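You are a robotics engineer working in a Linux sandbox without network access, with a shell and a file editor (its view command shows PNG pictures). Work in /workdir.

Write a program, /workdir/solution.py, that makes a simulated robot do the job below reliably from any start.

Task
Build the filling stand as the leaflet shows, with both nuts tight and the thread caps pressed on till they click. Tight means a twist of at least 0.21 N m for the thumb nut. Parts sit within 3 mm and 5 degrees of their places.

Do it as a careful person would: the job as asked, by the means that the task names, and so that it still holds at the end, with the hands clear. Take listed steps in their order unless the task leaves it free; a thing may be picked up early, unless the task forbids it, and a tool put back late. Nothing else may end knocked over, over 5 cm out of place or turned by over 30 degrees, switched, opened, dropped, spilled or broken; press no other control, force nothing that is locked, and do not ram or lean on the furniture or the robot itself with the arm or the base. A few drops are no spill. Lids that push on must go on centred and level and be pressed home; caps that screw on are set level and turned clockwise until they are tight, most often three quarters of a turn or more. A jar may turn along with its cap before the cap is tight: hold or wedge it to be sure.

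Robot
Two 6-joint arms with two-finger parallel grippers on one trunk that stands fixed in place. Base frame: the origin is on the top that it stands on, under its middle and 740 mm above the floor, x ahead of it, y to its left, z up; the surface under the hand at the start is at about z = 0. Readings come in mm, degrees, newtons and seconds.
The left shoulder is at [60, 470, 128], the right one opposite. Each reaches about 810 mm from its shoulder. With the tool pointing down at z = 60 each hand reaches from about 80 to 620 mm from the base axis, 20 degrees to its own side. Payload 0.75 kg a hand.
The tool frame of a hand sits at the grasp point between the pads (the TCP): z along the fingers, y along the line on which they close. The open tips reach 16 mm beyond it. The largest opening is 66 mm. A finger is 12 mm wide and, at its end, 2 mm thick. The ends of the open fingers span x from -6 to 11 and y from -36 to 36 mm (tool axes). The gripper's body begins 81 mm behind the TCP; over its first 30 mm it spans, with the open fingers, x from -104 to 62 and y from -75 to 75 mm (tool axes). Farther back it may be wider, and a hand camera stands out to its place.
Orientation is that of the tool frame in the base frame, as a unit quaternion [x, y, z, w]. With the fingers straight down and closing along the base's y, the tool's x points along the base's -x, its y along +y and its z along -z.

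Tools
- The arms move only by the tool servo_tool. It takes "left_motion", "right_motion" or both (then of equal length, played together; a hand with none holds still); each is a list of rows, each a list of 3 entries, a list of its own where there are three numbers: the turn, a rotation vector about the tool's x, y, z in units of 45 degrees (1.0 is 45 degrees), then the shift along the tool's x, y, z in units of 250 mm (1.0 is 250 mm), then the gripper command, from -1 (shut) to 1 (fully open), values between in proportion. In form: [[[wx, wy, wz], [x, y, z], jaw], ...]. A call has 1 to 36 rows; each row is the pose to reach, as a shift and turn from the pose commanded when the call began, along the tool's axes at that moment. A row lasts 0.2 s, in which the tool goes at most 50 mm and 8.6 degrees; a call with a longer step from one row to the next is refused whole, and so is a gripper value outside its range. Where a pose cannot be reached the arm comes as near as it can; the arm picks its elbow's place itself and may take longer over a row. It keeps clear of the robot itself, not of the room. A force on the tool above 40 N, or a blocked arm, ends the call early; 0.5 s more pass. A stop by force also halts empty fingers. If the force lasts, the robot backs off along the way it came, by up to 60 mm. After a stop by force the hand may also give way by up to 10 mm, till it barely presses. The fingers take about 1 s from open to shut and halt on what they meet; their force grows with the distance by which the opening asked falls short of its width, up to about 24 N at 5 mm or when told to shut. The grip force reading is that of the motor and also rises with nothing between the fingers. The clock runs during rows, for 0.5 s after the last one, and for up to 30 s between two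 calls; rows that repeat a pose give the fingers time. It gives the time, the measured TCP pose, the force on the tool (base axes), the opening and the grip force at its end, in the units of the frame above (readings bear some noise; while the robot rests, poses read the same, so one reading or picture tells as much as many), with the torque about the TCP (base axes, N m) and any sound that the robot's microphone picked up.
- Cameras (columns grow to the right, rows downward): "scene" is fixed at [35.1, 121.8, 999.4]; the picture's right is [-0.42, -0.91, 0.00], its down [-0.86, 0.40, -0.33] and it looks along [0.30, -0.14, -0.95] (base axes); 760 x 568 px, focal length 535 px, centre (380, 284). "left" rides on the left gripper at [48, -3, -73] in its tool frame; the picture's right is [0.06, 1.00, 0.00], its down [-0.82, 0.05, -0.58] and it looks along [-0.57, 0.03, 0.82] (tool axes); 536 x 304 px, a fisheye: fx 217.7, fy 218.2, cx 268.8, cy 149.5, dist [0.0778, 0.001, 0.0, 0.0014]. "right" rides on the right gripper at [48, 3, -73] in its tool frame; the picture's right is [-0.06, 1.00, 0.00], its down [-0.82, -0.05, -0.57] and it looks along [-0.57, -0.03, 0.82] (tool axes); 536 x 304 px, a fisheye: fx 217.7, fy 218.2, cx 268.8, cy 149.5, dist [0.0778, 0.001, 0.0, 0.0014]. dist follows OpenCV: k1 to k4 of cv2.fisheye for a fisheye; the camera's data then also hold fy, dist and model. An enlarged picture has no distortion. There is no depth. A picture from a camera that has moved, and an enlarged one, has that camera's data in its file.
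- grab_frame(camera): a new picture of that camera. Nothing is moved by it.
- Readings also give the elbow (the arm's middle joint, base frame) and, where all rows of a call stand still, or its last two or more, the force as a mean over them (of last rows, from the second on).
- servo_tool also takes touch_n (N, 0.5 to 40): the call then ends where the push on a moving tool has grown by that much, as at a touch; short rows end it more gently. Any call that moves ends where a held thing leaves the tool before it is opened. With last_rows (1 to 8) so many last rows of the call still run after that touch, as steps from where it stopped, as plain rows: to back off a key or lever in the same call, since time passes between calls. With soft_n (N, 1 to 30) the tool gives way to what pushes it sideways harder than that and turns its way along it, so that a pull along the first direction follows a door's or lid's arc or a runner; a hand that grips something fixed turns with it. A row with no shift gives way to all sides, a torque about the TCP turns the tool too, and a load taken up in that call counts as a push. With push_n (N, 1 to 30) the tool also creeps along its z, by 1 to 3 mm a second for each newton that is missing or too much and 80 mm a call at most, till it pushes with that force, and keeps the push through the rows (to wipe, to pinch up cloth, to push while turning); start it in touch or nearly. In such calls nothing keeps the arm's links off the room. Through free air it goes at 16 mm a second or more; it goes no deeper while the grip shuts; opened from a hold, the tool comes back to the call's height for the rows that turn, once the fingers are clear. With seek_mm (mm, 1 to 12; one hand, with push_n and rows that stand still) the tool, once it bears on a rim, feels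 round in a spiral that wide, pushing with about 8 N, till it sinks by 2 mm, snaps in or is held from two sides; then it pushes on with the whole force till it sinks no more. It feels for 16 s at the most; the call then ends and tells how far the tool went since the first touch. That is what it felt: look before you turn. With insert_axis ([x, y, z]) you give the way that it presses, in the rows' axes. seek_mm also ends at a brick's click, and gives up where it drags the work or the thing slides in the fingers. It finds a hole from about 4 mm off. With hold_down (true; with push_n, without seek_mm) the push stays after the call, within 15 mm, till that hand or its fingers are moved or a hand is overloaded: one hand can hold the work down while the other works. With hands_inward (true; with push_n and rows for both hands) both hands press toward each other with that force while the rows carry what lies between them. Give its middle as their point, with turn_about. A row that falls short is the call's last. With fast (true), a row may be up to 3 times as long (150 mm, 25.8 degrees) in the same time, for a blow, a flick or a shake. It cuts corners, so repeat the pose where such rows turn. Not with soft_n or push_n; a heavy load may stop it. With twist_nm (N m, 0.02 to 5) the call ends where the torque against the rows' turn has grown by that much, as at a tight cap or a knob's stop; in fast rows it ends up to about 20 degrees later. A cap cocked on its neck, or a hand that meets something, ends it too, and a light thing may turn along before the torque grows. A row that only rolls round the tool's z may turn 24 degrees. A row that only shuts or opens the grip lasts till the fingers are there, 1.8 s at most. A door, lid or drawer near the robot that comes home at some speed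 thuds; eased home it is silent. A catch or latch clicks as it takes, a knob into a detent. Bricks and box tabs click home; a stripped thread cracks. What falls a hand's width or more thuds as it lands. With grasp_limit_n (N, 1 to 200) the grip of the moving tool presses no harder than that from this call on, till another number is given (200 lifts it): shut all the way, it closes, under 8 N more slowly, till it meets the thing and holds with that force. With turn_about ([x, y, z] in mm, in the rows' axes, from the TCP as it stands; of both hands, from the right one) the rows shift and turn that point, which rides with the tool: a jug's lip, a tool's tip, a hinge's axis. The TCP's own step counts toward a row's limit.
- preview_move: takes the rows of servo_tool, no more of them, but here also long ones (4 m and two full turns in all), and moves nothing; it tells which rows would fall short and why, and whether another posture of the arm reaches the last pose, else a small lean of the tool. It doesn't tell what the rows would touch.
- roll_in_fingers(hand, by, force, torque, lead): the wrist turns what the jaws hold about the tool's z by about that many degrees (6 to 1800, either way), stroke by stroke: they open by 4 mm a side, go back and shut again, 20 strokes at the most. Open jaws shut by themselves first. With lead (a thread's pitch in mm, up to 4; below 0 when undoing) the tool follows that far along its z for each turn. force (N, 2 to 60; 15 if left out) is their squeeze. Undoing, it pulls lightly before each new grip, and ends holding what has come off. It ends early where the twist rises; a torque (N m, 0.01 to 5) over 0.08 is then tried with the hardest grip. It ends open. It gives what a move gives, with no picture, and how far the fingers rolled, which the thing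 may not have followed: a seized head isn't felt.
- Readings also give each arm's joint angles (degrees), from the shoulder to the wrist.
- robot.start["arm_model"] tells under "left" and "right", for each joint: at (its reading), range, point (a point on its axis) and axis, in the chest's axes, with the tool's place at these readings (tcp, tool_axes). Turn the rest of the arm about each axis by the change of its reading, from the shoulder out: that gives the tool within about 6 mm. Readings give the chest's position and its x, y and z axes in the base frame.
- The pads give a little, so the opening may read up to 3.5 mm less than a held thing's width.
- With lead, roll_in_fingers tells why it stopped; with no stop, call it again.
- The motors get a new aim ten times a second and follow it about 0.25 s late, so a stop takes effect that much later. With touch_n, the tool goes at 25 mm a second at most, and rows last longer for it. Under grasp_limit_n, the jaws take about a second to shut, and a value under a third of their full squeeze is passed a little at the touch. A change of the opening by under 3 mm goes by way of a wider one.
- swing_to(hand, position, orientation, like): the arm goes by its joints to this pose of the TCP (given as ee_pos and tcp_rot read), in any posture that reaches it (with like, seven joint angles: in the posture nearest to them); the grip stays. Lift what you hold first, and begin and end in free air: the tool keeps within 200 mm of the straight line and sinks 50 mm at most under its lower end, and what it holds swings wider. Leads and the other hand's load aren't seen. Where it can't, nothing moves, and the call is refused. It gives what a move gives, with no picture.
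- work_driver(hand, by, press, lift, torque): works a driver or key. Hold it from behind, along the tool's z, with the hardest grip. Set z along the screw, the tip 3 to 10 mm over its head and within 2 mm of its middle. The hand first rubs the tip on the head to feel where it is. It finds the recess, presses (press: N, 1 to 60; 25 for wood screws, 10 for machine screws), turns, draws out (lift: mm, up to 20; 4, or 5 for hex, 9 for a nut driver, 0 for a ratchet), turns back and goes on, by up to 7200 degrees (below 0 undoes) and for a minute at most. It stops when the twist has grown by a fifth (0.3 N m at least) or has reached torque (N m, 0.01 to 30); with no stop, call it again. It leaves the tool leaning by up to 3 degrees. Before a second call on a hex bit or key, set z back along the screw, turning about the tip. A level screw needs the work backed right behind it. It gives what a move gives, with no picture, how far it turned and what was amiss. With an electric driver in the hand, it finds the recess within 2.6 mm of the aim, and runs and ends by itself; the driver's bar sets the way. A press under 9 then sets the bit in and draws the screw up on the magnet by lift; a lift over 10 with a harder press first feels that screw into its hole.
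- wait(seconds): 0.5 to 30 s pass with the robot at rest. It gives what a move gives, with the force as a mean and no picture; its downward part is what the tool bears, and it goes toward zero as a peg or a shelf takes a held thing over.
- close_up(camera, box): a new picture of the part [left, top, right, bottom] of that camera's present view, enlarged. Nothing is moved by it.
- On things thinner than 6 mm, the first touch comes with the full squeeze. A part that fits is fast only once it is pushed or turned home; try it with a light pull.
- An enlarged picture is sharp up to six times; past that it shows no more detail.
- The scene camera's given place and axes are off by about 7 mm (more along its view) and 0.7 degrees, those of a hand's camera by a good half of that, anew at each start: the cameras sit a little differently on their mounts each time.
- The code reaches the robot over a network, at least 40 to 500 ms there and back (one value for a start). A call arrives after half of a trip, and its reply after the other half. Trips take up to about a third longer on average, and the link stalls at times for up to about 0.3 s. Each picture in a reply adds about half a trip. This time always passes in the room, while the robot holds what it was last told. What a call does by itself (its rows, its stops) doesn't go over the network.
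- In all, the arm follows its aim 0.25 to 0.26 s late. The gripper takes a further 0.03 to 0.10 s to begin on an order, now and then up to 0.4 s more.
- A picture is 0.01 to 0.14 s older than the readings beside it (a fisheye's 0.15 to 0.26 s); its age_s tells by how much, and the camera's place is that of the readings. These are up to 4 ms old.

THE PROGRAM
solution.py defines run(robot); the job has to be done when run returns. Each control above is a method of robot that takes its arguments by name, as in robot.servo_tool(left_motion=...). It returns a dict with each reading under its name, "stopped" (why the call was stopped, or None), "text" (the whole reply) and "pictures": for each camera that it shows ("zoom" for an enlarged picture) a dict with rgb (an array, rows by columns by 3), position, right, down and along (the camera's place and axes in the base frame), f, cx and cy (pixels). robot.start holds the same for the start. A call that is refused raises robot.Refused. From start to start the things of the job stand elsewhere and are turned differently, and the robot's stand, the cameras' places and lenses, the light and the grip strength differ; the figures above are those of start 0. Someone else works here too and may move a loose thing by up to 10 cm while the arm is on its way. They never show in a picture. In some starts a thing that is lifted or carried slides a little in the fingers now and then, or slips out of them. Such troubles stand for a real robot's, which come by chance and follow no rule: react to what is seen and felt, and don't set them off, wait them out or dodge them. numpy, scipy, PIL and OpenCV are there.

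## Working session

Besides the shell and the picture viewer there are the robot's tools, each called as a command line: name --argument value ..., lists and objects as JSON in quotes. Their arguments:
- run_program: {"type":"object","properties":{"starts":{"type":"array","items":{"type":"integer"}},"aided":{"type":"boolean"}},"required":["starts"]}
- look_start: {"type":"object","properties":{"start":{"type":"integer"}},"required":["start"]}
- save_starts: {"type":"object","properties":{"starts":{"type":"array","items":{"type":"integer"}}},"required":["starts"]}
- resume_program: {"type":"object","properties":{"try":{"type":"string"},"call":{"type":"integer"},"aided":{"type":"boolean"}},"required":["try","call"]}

Start 0 reads:
time: 0.0
left_ee_pos: [343.7, 87.0, 226.2]
left_tcp_rot: [0.0, 1.0, 0.005, -0.004]
left_contact_force: [-1.0, 0.8, -0.7]
left_wrist_torque: [-0.03, 0.03, -0.03]
left_gripper_width: 66.0
left_finger_force: 0.0
left_joint angles: [53.5, 25.8, 0.0, 53.9, 0.1, 101.1, 53.4]
left_elbow: [169.4, 320.9, 372.9]
right_ee_pos: [281.6, -215.0, 308.4]
right_tcp_rot: [-0.001, 1.0, -0.004, -0.003]
right_contact_force: [0.1, 0.9, 0.5]
right_wrist_torque: [-0.03, -0.04, 0.03]
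right_gripper_width: 65.9
right_finger_force: 0.1
right_joint angles: [49.0, -1.7, 0.0, 76.5, 0.0, 105.9, 48.9]
right_elbow: [92.9, -428.8, 428.9]
chest position: [0.1, -0.1, 128.0]
chest axes: [[1.0, 0.0004, 0.0], [-0.0004, 1.0, 0.0], [0.0, 0.0, 1.0]]
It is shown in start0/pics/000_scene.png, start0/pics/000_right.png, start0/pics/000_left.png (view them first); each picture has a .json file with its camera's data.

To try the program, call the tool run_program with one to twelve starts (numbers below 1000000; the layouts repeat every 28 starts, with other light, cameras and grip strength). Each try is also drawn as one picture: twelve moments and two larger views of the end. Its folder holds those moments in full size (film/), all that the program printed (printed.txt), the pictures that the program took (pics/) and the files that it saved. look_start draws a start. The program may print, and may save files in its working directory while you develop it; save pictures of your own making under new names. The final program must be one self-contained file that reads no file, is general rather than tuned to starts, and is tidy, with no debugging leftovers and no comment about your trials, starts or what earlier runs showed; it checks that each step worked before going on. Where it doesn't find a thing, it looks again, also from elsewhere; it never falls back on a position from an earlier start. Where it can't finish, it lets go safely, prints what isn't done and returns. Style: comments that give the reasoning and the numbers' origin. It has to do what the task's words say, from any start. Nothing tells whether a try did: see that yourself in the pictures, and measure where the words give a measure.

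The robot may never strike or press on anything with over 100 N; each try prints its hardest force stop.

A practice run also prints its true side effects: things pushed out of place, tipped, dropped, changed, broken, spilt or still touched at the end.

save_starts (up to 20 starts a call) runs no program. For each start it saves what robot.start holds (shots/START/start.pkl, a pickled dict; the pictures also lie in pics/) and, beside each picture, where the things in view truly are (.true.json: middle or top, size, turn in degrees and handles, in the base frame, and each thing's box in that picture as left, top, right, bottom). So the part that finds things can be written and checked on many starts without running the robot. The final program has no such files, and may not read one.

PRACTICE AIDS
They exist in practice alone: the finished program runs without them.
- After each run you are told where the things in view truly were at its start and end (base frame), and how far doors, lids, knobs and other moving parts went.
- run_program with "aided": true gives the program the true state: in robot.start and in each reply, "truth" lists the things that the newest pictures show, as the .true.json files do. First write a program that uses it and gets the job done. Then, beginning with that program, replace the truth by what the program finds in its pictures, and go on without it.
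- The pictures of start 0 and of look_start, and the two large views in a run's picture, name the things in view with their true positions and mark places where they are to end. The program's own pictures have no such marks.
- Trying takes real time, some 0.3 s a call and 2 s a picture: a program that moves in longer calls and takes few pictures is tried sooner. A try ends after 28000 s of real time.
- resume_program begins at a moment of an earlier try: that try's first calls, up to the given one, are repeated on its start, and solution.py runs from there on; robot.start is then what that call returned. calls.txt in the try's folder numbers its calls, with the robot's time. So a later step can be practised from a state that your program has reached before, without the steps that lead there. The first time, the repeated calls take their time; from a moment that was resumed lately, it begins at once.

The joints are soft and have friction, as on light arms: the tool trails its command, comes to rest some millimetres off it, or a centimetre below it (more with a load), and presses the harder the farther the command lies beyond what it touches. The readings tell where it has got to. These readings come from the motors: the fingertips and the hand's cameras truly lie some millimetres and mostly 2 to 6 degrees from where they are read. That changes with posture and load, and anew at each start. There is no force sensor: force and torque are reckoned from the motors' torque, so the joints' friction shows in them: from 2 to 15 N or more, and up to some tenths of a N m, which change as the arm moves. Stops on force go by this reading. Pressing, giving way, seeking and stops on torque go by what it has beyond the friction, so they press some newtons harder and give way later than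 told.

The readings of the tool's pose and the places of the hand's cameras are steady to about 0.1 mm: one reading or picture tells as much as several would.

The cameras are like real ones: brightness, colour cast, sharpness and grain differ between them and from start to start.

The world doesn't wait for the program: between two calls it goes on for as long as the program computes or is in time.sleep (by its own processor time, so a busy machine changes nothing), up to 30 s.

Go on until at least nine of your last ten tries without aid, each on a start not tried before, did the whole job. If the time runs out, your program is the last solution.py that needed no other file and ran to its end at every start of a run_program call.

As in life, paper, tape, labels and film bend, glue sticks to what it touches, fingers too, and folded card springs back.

```bash
cd /workdir; ls -laR . | head -50; for f in start0/pics/*.json; do echo $f; cat $f; echo; done; nproc; free -g; python3 -V
```

```text
.:
total 16
drwxr-xr-x  4 agent agent 4096 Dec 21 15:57 .
drwxr-xr-x 22 root  root  4096 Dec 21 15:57 ..
drwxr-xr-x  2 agent agent 4096 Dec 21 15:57 pics
drwxr-xr-x  3 agent agent 4096 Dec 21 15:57 start0

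./pics:
total 8
drwxr-xr-x 2 agent agent 4096 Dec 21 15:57 .
drwxr-xr-x 4 agent agent 4096 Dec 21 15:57 ..

./start0:
total 12
drwxr-xr-x 3 agent agent 4096 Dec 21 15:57 .
drwxr-xr-x 4 agent agent 4096 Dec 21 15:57 ..
drwxr-xr-x 2 agent agent 4096 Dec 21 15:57 pics

./start0/pics:
total 1080
drwxr-xr-x 2 agent agent   4096 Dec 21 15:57 .
drwxr-xr-x 3 agent agent   4096 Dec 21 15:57 ..
-rw-r--r-- 1 agent agent    265 Jan  1  1970 000_left.json
-rw-r--r-- 1 agent agent 238318 Jan  1  1970 000_left.png
-rw-r--r-- 1 agent agent    269 Jan  1  1970 000_right.json
-rw-r--r-- 1 agent agent 240974 Jan  1  1970 000_right.png
-rw-r--r-- 1 agent agent    195 Jan  1  1970 000_scene.json
-rw-r--r-- 1 agent agent 598492 Jan  1  1970 000_scene.png
start0/pics/000_left.json
{"position": [296.1, 83.4, 299.7], "right": [-0.0586, 0.9982, 0.0108], "down": [0.8219, 0.0421, 0.5681], "along": [0.5667, 0.0422, -0.8228], "f": 217.7, "cx": 268.8, "cy": 149.5, "fy": 218.2, "dist": [0.0778, 0.001, 0.0, 0.0014], "model": "fisheye", "age_s": 0.224}
start0/pics/000_right.json
{"position": [234.6, -211.1, 381.9], "right": [0.0587, 0.9983, -0.0095], "down": [0.8215, -0.0429, 0.5686], "along": [0.5673, -0.0412, -0.8225], "f": 217.7, "cx": 268.8, "cy": 149.5, "fy": 218.2, "dist": [0.0778, 0.001, 0.0, 0.0014], "model": "fisheye", "age_s": 0.225}
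start0/pics/000_scene.json
{"position": [35.1, 121.8, 999.4], "right": [-0.4189, -0.9081, 0.0], "down": [-0.8583, 0.3959, -0.3264], "along": [0.2964, -0.1367, -0.9452], "f": 535.4, "cx": 380.0, "cy": 284.0, "age_s": 0.048}
2
               total        used        free      shared  buff/cache   available
Mem:               3           0           3           0           0           3
Swap:              0           0           0
Python 3.13.15
```

View /workdir/start0/pics/000_scene.png

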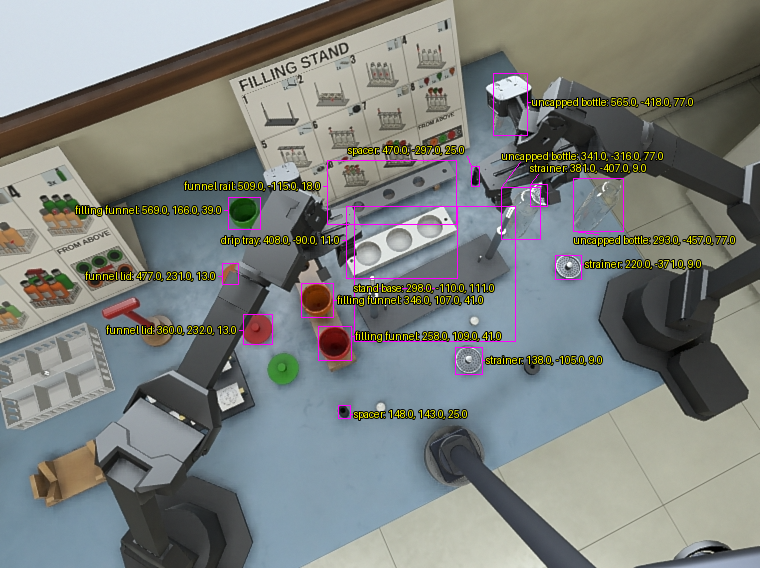

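View /workdir/start0/pics/000_right.png

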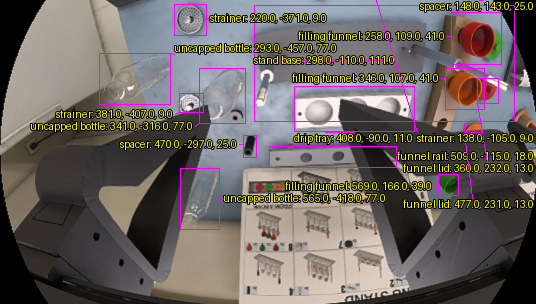

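View /workdir/start0/pics/000_left.png

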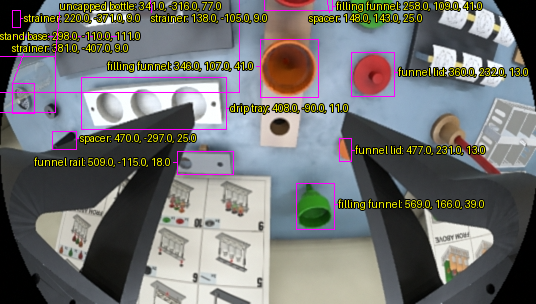

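save_starts --starts '[0,1,2,3,4,5,6,7,8,9,10,11,12,13,14,15,16,17,18,19]'

```text
shots/0: start.pkl, pics/000_scene.true.json, pics/000_right.true.json, pics/000_left.true.json
shots/1: start.pkl, pics/000_scene.true.json, pics/000_right.true.json, pics/000_left.true.json
shots/2: start.pkl, pics/000_scene.true.json, pics/000_right.true.json, pics/000_left.true.json
shots/3: start.pkl, pics/000_scene.true.json, pics/000_right.true.json, pics/000_left.true.json
shots/4: start.pkl, pics/000_scene.true.json, pics/000_right.true.json, pics/000_left.true.json
start 5: the simulator could not run this start; take another
shots/6: start.pkl, pics/000_scene.true.json, pics/000_right.true.json, pics/000_left.true.json
shots/7: start.pkl, pics/000_scene.true.json, pics/000_right.true.json, pics/000_left.true.json
shots/8: start.pkl, pics/000_scene.true.json, pics/000_right.true.json, pics/000_left.true.json
shots/9: start.pkl, pics/000_scene.true.json, pics/000_right.true.json, pics/000_left.true.json
shots/10: start.pkl, pics/000_scene.true.json, pics/000_right.true.json, pics/000_left.true.json
shots/11: start.pkl, pics/000_scene.true.json, pics/000_right.true.json, pics/000_left.true.json
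shots/12: start.pkl, pics/000_scene.true.json, pics/000_right.true.json, pics/000_left.true.json
shots/13: start.pkl, pics/000_scene.true.json, pics/000_right.true.json, pics/000_left.true.json
shots/14: start.pkl, pics/000_scene.true.json, pics/000_right.true.json, pics/000_left.true.json
shots/15: start.pkl, pics/000_scene.true.json, pics/000_right.true.json, pics/000_left.true.json
shots/16: start.pkl, pics/000_scene.true.json, pics/000_right.true.json, pics/000_left.true.json
shots/17: start.pkl, pics/000_scene.true.json, pics/000_right.true.json, pics/000_left.true.json
shots/18: start.pkl, pics/000_scene.true.json, pics/000_right.true.json, pics/000_left.true.json
shots/19: start.pkl, pics/000_scene.true.json, pics/000_right.true.json, pics/000_left.true.json
```

```bash
cd /workdir; ls -R shots | head -40; cat shots/0/pics/*scene*.true.json; python3 -c "
import pickle
d=pickle.load(open('shots/0/start.pkl','rb'))
for k,v in d.items():
    if k!='pictures': print(k, v)
"; pip list 2>/dev/null
```

```text
shots:
0
1
10
11
12
13
14
15
16
17
18
19
2
3
4
6
7
8
9

shots/0:
pics
start.pkl

shots/0/pics:
000_left.json
000_left.png
000_left.true.json
000_right.json
000_right.png
000_right.true.json
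000_scene.json
000_scene.png
000_scene.true.json

shots/1:
pics
start.pkl

{"time_s": 0.0, "things": [{"name": "stand base", "centre": [298.0, -110.0, 111.0], "size": [300.0, 90.0, 221.0], "yaw": -87.0, "tilt": 0, "foot_top_z": [0.0, 221.0], "box": [354, 206, 515, 341]}, {"name": "drip tray", "centre": [408.0, -90.0, 11.0], "size": [226.0, 59.0, 22.0], "yaw": -89.0, "tilt": 0, "foot_top_z": [0.0, 22.0], "box": [346, 206, 457, 278]}, {"name": "uncapped bottle", "centre": [293.0, -457.0, 77.0], "size": [50.0, 48.0, 154.0], "yaw": 155.0, "tilt": 0, "foot_top_z": [0.0, 154.0], "box": [573, 178, 623, 231]}, {"name": "filling funnel", "centre": [346.0, 107.0, 41.0], "size": [56.0, 56.0, 78.0], "yaw": -92.0, "tilt": 0, "foot_top_z": [2.0, 80.0], "box": [301, 283, 333, 317]}, {"name": "funnel rail", "centre": [509.0, -115.0, 18.0], "size": [290.0, 40.0, 8.0], "yaw": -90.0, "tilt": 0, "foot_top_z": [14.0, 22.0], "box": [327, 160, 456, 224]}, {"name": "uncapped bottle", "centre": [565.0, -418.0, 77.0], "size": [50.0, 48.0, 154.0], "yaw": 100.0, "tilt": 0, "foot_top_z": [0.0, 154.0], "box": [493, 73, 527, 135]}, {"name": "filling funnel", "centre": [569.0, 166.0, 39.0], "size": [56.0, 56.0, 78.0], "yaw": 108.0, "tilt": 0, "foot_top_z": [0.0, 78.0], "box": [228, 197, 260, 229]}, {"name": "strainer", "centre": [381.0, -407.0, 9.0], "size": [49.0, 49.0, 18.0], "yaw": -13.0, "tilt": 0, "foot_top_z": [0.0, 19.0], "box": [530, 184, 547, 206]}, {"name": "strainer", "centre": [220.0, -371.0, 9.0], "size": [49.0, 49.0, 18.0], "yaw": 31.0, "tilt": 0, "foot_top_z": [0.0, 19.0], "box": [555, 255, 581, 279]}, {"name": "uncapped bottle", "centre": [341.0, -316.0, 77.0], "size": [50.0, 48.0, 154.0], "yaw": -21.0, "tilt": 0, "foot_top_z": [0.0, 154.0], "box": [501, 187, 540, 239]}, {"name": "filling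 funnel", "centre": [258.0, 109.0, 41.0], "size": [56.0, 56.0, 78.0], "yaw": -92.0, "tilt": 0, "foot_top_z": [2.0, 80.0], "box": [318, 326, 351, 360]}, {"name": "funnel lid", "centre": [360.0, 232.0, 13.0], "size": [58.0, 58.0, 26.0], "yaw": -72.0, "tilt": 0, "foot_top_z": [0.0, 26.0], "box": [243, 314, 272, 344]}, {"name": "funnel lid", "centre": [477.0, 231.0, 13.0], "size": [58.0, 58.0, 26.0], "yaw": 98.0, "tilt": 0, "foot_top_z": [0.0, 26.0], "box": [222, 263, 238, 284]}, {"name": "spacer", "centre": [148.0, 143.0, 25.0], "size": [18.0, 18.0, 50.0], "yaw": 77.0, "tilt": 0, "foot_top_z": [0.0, 50.0], "box": [338, 405, 350, 418]}, {"name": "strainer", "centre": [138.0, -105.0, 9.0], "size": [49.0, 49.0, 18.0], "yaw": 10.0, "tilt": 0, "foot_top_z": [0.0, 19.0], "box": [455, 347, 482, 374]}, {"name": "spacer", "centre": [470.0, -297.0, 25.0], "size": [18.0, 18.0, 50.0], "yaw": 140.0, "tilt": 0, "foot_top_z": [0.0, 50.0], "box": [471, 166, 479, 186]}]}stopped None
text time: 0.0
left_ee_pos: [343.7, 87.0, 226.2]
left_tcp_rot: [0.0, 1.0, 0.005, -0.004]
left_contact_force: [-1.0, 0.8, -0.7]
left_wrist_torque: [-0.03, 0.03, -0.03]
left_gripper_width: 66.0
left_finger_force: 0.0
left_joint angles: [53.5, 25.8, 0.0, 53.9, 0.1, 101.1, 53.4]
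left_elbow: [169.4, 320.9, 372.9]
right_ee_pos: [281.6, -215.0, 308.4]
right_tcp_rot: [-0.001, 1.0, -0.004, -0.003]
right_contact_force: [0.1, 0.9, 0.5]
right_wrist_torque: [-0.03, -0.04, 0.03]
right_gripper_width: 65.9
right_finger_force: 0.1
right_joint angles: [49.0, -1.7, 0.0, 76.5, 0.0, 105.9, 48.9]
right_elbow: [92.9, -428.8, 428.9]
chest position: [0.1, -0.1, 128.0]
chest axes: [[1.0, 0.0004, 0.0], [-0.0004, 1.0, 0.0], [0.0, 0.0, 1.0]]
time 0.0
left_ee_pos [343.7, 87.0, 226.2]
left_tcp_rot [0.0, 1.0, 0.005, -0.004]
left_contact_force [-1.0, 0.8, -0.7]
left_wrist_torque [-0.03, 0.03, -0.03]
left_gripper_width 66.0
left_finger_force 0.0
left_joint angles [53.5, 25.8, 0.0, 53.9, 0.1, 101.1, 53.4]
left_elbow [169.4, 320.9, 372.9]
right_ee_pos [281.6, -215.0, 308.4]
right_tcp_rot [-0.001, 1.0, -0.004, -0.003]
right_contact_force [0.1, 0.9, 0.5]
right_wrist_torque [-0.03, -0.04, 0.03]
right_gripper_width 65.9
right_finger_force 0.1
right_joint angles [49.0, -1.7, 0.0, 76.5, 0.0, 105.9, 48.9]
right_elbow [92.9, -428.8, 428.9]
chest position [0.1, -0.1, 128.0]
chest axes [[1.0, 0.0004, 0.0], [-0.0004, 1.0, 0.0], [0.0, 0.0, 1.0]]
arm_model {'left': {'at': [53.48, 25.79, 0.0, 53.88, 0.05, 101.11, 53.39], 'range': [[-175.0, 175.0], [-104.0, 70.0], [0.0, 0.0], [2.0, 178.0], [-175.0, 175.0], [-105.0, 126.0], [-175.0, 175.0]], 'point': [[60.0, 470.0, -48.0], [60.0, 470.0, 0.0], [60.0, 470.0, 0.0], [169.6, 322.0, 244.2], [286.7, 163.9, 280.1], [345.3, 84.8, 298.0], [344.3, 85.9, 193.3]], 'axis': [[0.0, 0.0, -1.0], [0.8036, 0.5952, 0.0], [0.0, 0.0, 0.0], [0.8036, 0.5952, 0.0], [-0.5855, 0.7906, -0.1793], [0.8037, 0.595, -0.0009], [0.0088, -0.0104, 0.9999]], 'slides': [False, False, False, False, False, False, False], 'tcp': [343.6, 86.9, 98.3], 'tool_axes': [[-1.0, 0.0008, 0.008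], [0.0009, 0.9999, 0.0104], [-0.008, 0.0104, -0.9999]]}, 'right': {'at': [49.02, -1.7, 0.0, 76.5, 0.02, 105.88, 48.89], 'range': [[-175.0, 175.0], [-104.0, 70.0], [0.0, 0.0], [2.0, 178.0], [-175.0, 175.0], [-105.0, 126.0], [-175.0, 175.0]], 'point': [[60.0, -470.0, -48.0], [60.0, -470.0, 0.0], [60.0, -470.0, 0.0], [93.2, -431.8, 301.7], [219.8, -286.1, 354.1], [283.1, -213.3, 380.4], [282.2, -214.2, 275.6]], 'axis': [[0.0, 0.0, 1.0], [-0.7549, 0.6558, 0.0], [0.0, 0.0, 0.0], [-0.7549, 0.6558, 0.0], [0.6329, 0.7285, 0.2623], [-0.7549, 0.6558, 0.0003], [-0.0079, -0.0087, -0.9999]], 'slides': [False, False, False, False, False, False, False], 'tcp': [281.6, -215.0, 180.6], 'tool_axes': [[-1.0, -0.0015, 0.0072], [-0.0015, 1.0, -0.0087], [-0.0071, -0.0087, -0.9999]]}}
```

```bash
cd /workdir; cat > solution.py <<'EOF'
import numpy as np
from PIL import Image
def run(robot):
    boxes = [[220,0,480,195],[230,50,350,140],[340,10,460,100],[250,120,370,210],[350,90,470,180],
             [320,150,530,310],[330,220,530,370],[220,250,380,400],[300,300,560,450],[460,60,640,290],[0,130,260,460]]
    for i,b in enumerate(boxes):
        r = robot.close_up(camera="scene", box=b)
        p = r["pictures"]["zoom"]
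        print(b, p["rgb"].shape, {k:v for k,v in p.items() if k!="rgb"})
    print(r["text"])
    print(r.keys())
    print(r.get("truth"))
    print(robot.start.get("truth"))
    print([m for m in dir(robot) if not m.startswith('_')])
EOF
python3 -c "
import cv2, scipy, numpy, PIL; print(cv2.__version__, scipy.__version__, numpy.__version__, PIL.__version__)"; which gcc g++ cc; python3 -c "import matplotlib" ; python3 -c "import torch"; python3 -c "import sklearn"; python3 -c "import mujoco"
```

```text
4.12.0 1.16.1 2.3.5 12.3.0which: no gcc in (/usr/local/sbin:/usr/local/bin:/usr/sbin:/usr/bin:/sbin:/bin)
which: no g++ in (/usr/local/sbin:/usr/local/bin:/usr/sbin:/usr/bin:/sbin:/bin)
which: no cc in (/usr/local/sbin:/usr/local/bin:/usr/sbin:/usr/bin:/sbin:/bin)
Traceback (most recent call last):
  File "<string>", line 1, in <module>
    import matplotlib
ModuleNotFoundError: No module named 'matplotlib'
Traceback (most recent call last):
  File "<string>", line 1, in <module>
    import torch
ModuleNotFoundError: No module named 'torch'
Traceback (most recent call last):
  File "<string>", line 1, in <module>
    import sklearn
ModuleNotFoundError: No module named 'sklearn'
```

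run_program --starts '[0]' --aided true

```text
start 0: the program ran to its end; ended at 2 s after 11 calls; force stops 0; side effects: none; picture: runs/002_start0/film.png
truly, at the start (base frame, mm): stand base middle [298.0, -110.0, 111.0], turned -87.0 degrees; drip tray middle [408.0, -90.0, 11.0], turned -89.0 degrees; uncapped bottle middle [293.0, -457.0, 77.0], turned 155.0 degrees; filling funnel middle [346.0, 107.0, 41.0], turned -92.0 degrees; funnel rail middle [509.0, -115.0, 18.0], turned -90.0 degrees; uncapped bottle middle [565.0, -418.0, 77.0], turned 100.0 degrees; filling funnel middle [569.0, 166.0, 39.0], turned 108.0 degrees; strainer middle [381.0, -407.0, 9.0], turned -13.0 degrees; strainer middle [220.0, -371.0, 9.0], turned 31.0 degrees; uncapped bottle middle [341.0, -316.0, 77.0], turned -21.0 degrees; filling funnel middle [258.0, 109.0, 41.0], turned -92.0 degrees; funnel lid middle [360.0, 232.0, 13.0], turned -72.0 degrees; funnel lid middle [477.0, 231.0, 13.0], turned 98.0 degrees; spacer middle [148.0, 143.0, 25.0], turned 77.0 degrees; strainer middle [138.0, -105.0, 9.0], turned 10.0 degrees; spacer middle [470.0, -297.0, 25.0], turned 140.0 degrees
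truly, at the end (base frame, mm): stand base middle [298.0, -110.0, 111.0], turned -87.0 degrees; drip tray middle [408.0, -90.0, 11.0], turned -89.0 degrees; uncapped bottle middle [293.0, -457.0, 77.0], turned 155.0 degrees; filling funnel middle [346.0, 107.0, 41.0], turned -92.0 degrees; funnel rail middle [509.0, -115.0, 18.0], turned -90.0 degrees; uncapped bottle middle [565.0, -418.0, 77.0], turned 100.0 degrees; filling funnel middle [569.0, 166.0, 39.0], turned 108.0 degrees; strainer middle [381.0, -407.0, 9.0], turned -13.0 degrees; strainer middle [220.0, -371.0, 9.0], turned 31.0 degrees; uncapped bottle middle [341.0, -316.0, 77.0], turned -21.0 degrees; filling funnel middle [258.0, 109.0, 41.0], turned -92.0 degrees; funnel lid middle [360.0, 232.0, 13.0], turned -72.0 degrees; funnel lid middle [477.0, 231.0, 13.0], turned 98.0 degrees; spacer middle [148.0, 143.0, 25.0], turned 77.0 degrees; strainer middle [138.0, -105.0, 9.0], turned 10.0 degrees; spacer middle [470.0, -297.0, 25.0], turned 140.0 degrees
 50.0]}, {'name': 'strainer', 'centre': [138.0, -105.0, 9.0], 'size': [49.0, 49.0, 18.0], 'yaw': 10.0, 'tilt': 0, 'foot_top_z': [0.0, 19.0]}, {'name': 'spacer', 'centre': [470.0, -297.0, 25.0], 'size': [18.0, 18.0, 50.0], 'yaw': 140.0, 'tilt': 0, 'foot_top_z': [0.0, 50.0]}]
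[{'name': 'stand base', 'centre': [298.0, -110.0, 111.0], 'size': [300.0, 90.0, 221.0], 'yaw': -87.0, 'tilt': 0, 'foot_top_z': [0.0, 221.0]}, {'name': 'drip tray', 'centre': [408.0, -90.0, 11.0], 'size': [226.0, 59.0, 22.0], 'yaw': -89.0, 'tilt': 0, 'foot_top_z': [0.0, 22.0]}, {'name': 'uncapped bottle', 'centre': [293.0, -457.0, 77.0], 'size': [50.0, 48.0, 154.0], 'yaw': 155.0, 'tilt': 0, 'foot_top_z': [0.0, 154.0]}, {'name': 'filling funnel', 'centre': [346.0, 107.0, 41.0], 'size': [56.0, 56.0, 78.0], 'yaw': -92.0, 'tilt': 0, 'foot_top_z': [2.0, 80.0]}, {'name': 'funnel rail', 'centre': [509.0, -115.0, 18.0], 'size': [290.0, 40.0, 8.0], 'yaw': -90.0, 'tilt': 0, 'foot_top_z': [14.0, 22.0]}, {'name': 'uncapped bottle', 'centre': [565.0, -418.0, 77.0], 'size': [50.0, 48.0, 154.0], 'yaw': 100.0, 'tilt': 0, 'foot_top_z': [0.0, 154.0]}, {'name': 'filling funnel', 'centre': [569.0, 166.0, 39.0], 'size': [56.0, 56.0, 78.0], 'yaw': 108.0, 'tilt': 0, 'foot_top_z': [0.0, 78.0]}, {'name': 'strainer', 'centre': [381.0, -407.0, 9.0], 'size': [49.0, 49.0, 18.0], 'yaw': -13.0, 'tilt': 0, 'foot_top_z': [0.0, 19.0]}, {'name': 'strainer', 'centre': [220.0, -371.0, 9.0], 'size': [49.0, 49.0, 18.0], 'yaw': 31.0, 'tilt': 0, 'foot_top_z': [0.0, 19.0]}, {'name': 'uncapped bottle', 'centre': [341.0, -316.0, 77.0], 'size': [50.0, 48.0, 154.0], 'yaw': -21.0, 'tilt': 0, 'foot_top_z': [0.0, 154.0]}, {'name': 'filling funnel', 'centre': [258.0, 109.0, 41.0], 'size': [56.0, 56.0, 78.0], 'yaw': -92.0, 'tilt': 0, 'foot_top_z': [2.0, 80.0]}, {'name': 'funnel lid', 'centre': [360.0, 232.0, 13.0], 'size': [58.0, 58.0, 26.0], 'yaw': -72.0, 'tilt': 0, 'foot_top_z': [0.0, 26.0]}, {'name': 'funnel lid', 'centre': [477.0, 231.0, 13.0], 'size': [58.0, 58.0, 26.0], 'yaw': 98.0, 'tilt': 0, 'foot_top_z': [0.0, 26.0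]}, {'name': 'spacer', 'centre': [148.0, 143.0, 25.0], 'size': [18.0, 18.0, 50.0], 'yaw': 77.0, 'tilt': 0, 'foot_top_z': [0.0, 50.0]}, {'name': 'strainer', 'centre': [138.0, -105.0, 9.0], 'size': [49.0, 49.0, 18.0], 'yaw': 10.0, 'tilt': 0, 'foot_top_z': [0.0, 19.0]}, {'name': 'spacer', 'centre': [470.0, -297.0, 25.0], 'size': [18.0, 18.0, 50.0], 'yaw': 140.0, 'tilt': 0, 'foot_top_z': [0.0, 50.0]}]
['Refused', 'start']
```

```bash
cd /workdir; ls -R runs/002_start0; cat runs/002_start0/printed.txt | cut -c1-300 | head -40; cat runs/002_start0/calls.txt
```

```text
runs/002_start0:
calls.txt
film
film.png
pics
printed.txt
solution.py

runs/002_start0/film:
00_0s.png
01_0s.png
02_0s.png
03_0s.png
04_0s.png
05_0s.png
06_2s.png
07_2s.png
08_2s.png
09_2s.png
10_2s.png
11_2s.png

runs/002_start0/pics:
000_left.json
000_left.png
000_right.json
000_right.png
000_scene.json
000_scene.png
001_zoom.json
001_zoom.png
002_zoom.json
002_zoom.png
003_zoom.json
003_zoom.png
004_zoom.json
004_zoom.png
005_zoom.json
005_zoom.png
006_zoom.json
006_zoom.png
007_zoom.json
007_zoom.png
008_zoom.json
008_zoom.png
009_zoom.json
009_zoom.png
010_zoom.json
010_zoom.png
011_zoom.json
011_zoom.png
[220, 0, 480, 195] (568, 760, 3) {'position': array([ 35.1, 121.8, 999.4]), 'right': array([-0.4189, -0.9081,  0.    ]), 'down': array([-0.8583,  0.3959, -0.3264]), 'along': array([ 0.2964, -0.1367, -0.9452]), 'f': 1559.6, 'cx': 467.4, 'cy': 827.2, 'age_s': 0.032}
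[230, 50, 350, 140] (568, 760, 3) {'position': array([ 35.1, 121.8, 999.4]), 'right': array([-0.4189, -0.9081,  0.    ]), 'down': array([-0.8583,  0.3959, -0.3264]), 'along': array([ 0.2964, -0.1367, -0.9452]), 'f': 3379.2, 'cx': 948.0, 'cy': 1476.8, 'age_s': 0.043}
[340, 10, 460, 100] (568, 760, 3) {'position': array([ 35.1, 121.8, 999.4]), 'right': array([-0.4189, -0.9081,  0.    ]), 'down': array([-0.8583,  0.3959, -0.3264]), 'along': array([ 0.2964, -0.1367, -0.9452]), 'f': 3379.2, 'cx': 253.8, 'cy': 1729.2, 'age_s': 0.027}
[250, 120, 370, 210] (568, 760, 3) {'position': array([ 35.1, 121.8, 999.4]), 'right': array([-0.4189, -0.9081,  0.    ]), 'down': array([-0.8583,  0.3959, -0.3264]), 'along': array([ 0.2964, -0.1367, -0.9452]), 'f': 3379.2, 'cx': 821.8, 'cy': 1035.0, 'age_s': 0.054}
[350, 90, 470, 180] (568, 760, 3) {'position': array([ 35.1, 121.8, 999.4]), 'right': array([-0.4189, -0.9081,  0.    ]), 'down': array([-0.8583,  0.3959, -0.3264]), 'along': array([ 0.2964, -0.1367, -0.9452]), 'f': 3379.2, 'cx': 190.7, 'cy': 1224.4, 'age_s': 0.042}
[320, 150, 530, 310] (568, 760, 3) {'position': array([ 35.1, 121.8, 999.4]), 'right': array([-0.4189, -0.9081,  0.    ]), 'down': array([-0.8583,  0.3959, -0.3264]), 'along': array([ 0.2964, -0.1367, -0.9452]), 'f': 1900.8, 'cx': 220.2, 'cy': 475.7, 'age_s': 0.036}
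[330, 220, 530, 370] (568, 760, 3) {'position': array([ 35.1, 121.8, 999.4]), 'right': array([-0.4189, -0.9081,  0.    ]), 'down': array([-0.8583,  0.3959, -0.3264]), 'along': array([ 0.2964, -0.1367, -0.9452]), 'f': 2027.5, 'cx': 190.7, 'cy': 242.3, 'age_s': 0.043}
[220, 250, 380, 400] (568, 760, 3) {'position': array([ 35.1, 121.8, 999.4]), 'right': array([-0.4189, -0.9081,  0.    ]), 'down': array([-0.8583,  0.3959, -0.3264]), 'along': array([ 0.2964, -0.1367, -0.9452]), 'f': 2027.5, 'cx': 682.9, 'cy': 128.7, 'age_s': 0.027}
[300, 300, 560, 450] (568, 760, 3) {'position': array([ 35.1, 121.8, 999.4]), 'right': array([-0.4189, -0.9081,  0.    ]), 'down': array([-0.8583,  0.3959, -0.3264]), 'along': array([ 0.2964, -0.1367, -0.9452]), 'f': 1565.1, 'cx': 233.8, 'cy': 18.0, 'age_s': 0.054}
[460, 60, 640, 290] (568, 760, 3) {'position': array([ 35.1, 121.8, 999.4]), 'right': array([-0.4189, -0.9081,  0.    ]), 'down': array([-0.8583,  0.3959, -0.3264]), 'along': array([ 0.2964, -0.1367, -0.9452]), 'f': 1322.3, 'cx': -39.8, 'cy': 553.2, 'age_s': 0.038}
[0, 130, 260, 460] (568, 760, 3) {'position': array([ 35.1, 121.8, 999.4]), 'right': array([-0.4189, -0.9081,  0.    ]), 'down': array([-0.8583,  0.3959, -0.3264]), 'along': array([ 0.2964, -0.1367, -0.9452]), 'f': 921.6, 'cx': 654.1, 'cy': 265.1, 'age_s': 0.055}
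1.72 times; it has an f, cx and cy of its own
dict_keys(['stopped', 'text', '1.72 times; it has an f, cx and cy of its own', 'truth', 'pictures'])
[{'name': 'stand base', 'centre': [298.0, -110.0, 111.0], 'size': [300.0, 90.0, 221.0], 'yaw': -87.0, 'tilt': 0, 'foot_top_z': [0.0, 221.0]}, {'name': 'drip tray', 'centre': [408.0, -90.0, 11.0], 'size': [226.0, 59.0, 22.0], 'yaw': -89.0, 'tilt': 0, 'foot_top_z': [0.0, 22.0]}, {'name': 'uncapped bot
[{'name': 'stand base', 'centre': [298.0, -110.0, 111.0], 'size': [300.0, 90.0, 221.0], 'yaw': -87.0, 'tilt': 0, 'foot_top_z': [0.0, 221.0]}, {'name': 'drip tray', 'centre': [408.0, -90.0, 11.0], 'size': [226.0, 59.0, 22.0], 'yaw': -89.0, 'tilt': 0, 'foot_top_z': [0.0, 22.0]}, {'name': 'uncapped bot
['Refused', 'start']
1 0.1 s close_up
2 0.4 s close_up
3 0.5 s close_up
4 0.7 s close_up
5 0.9 s close_up
6 1.1 s close_up
7 1.2 s close_up
8 1.3 s close_up
9 1.5 s close_up
10 1.6 s close_up
11 1.8 s close_up
```

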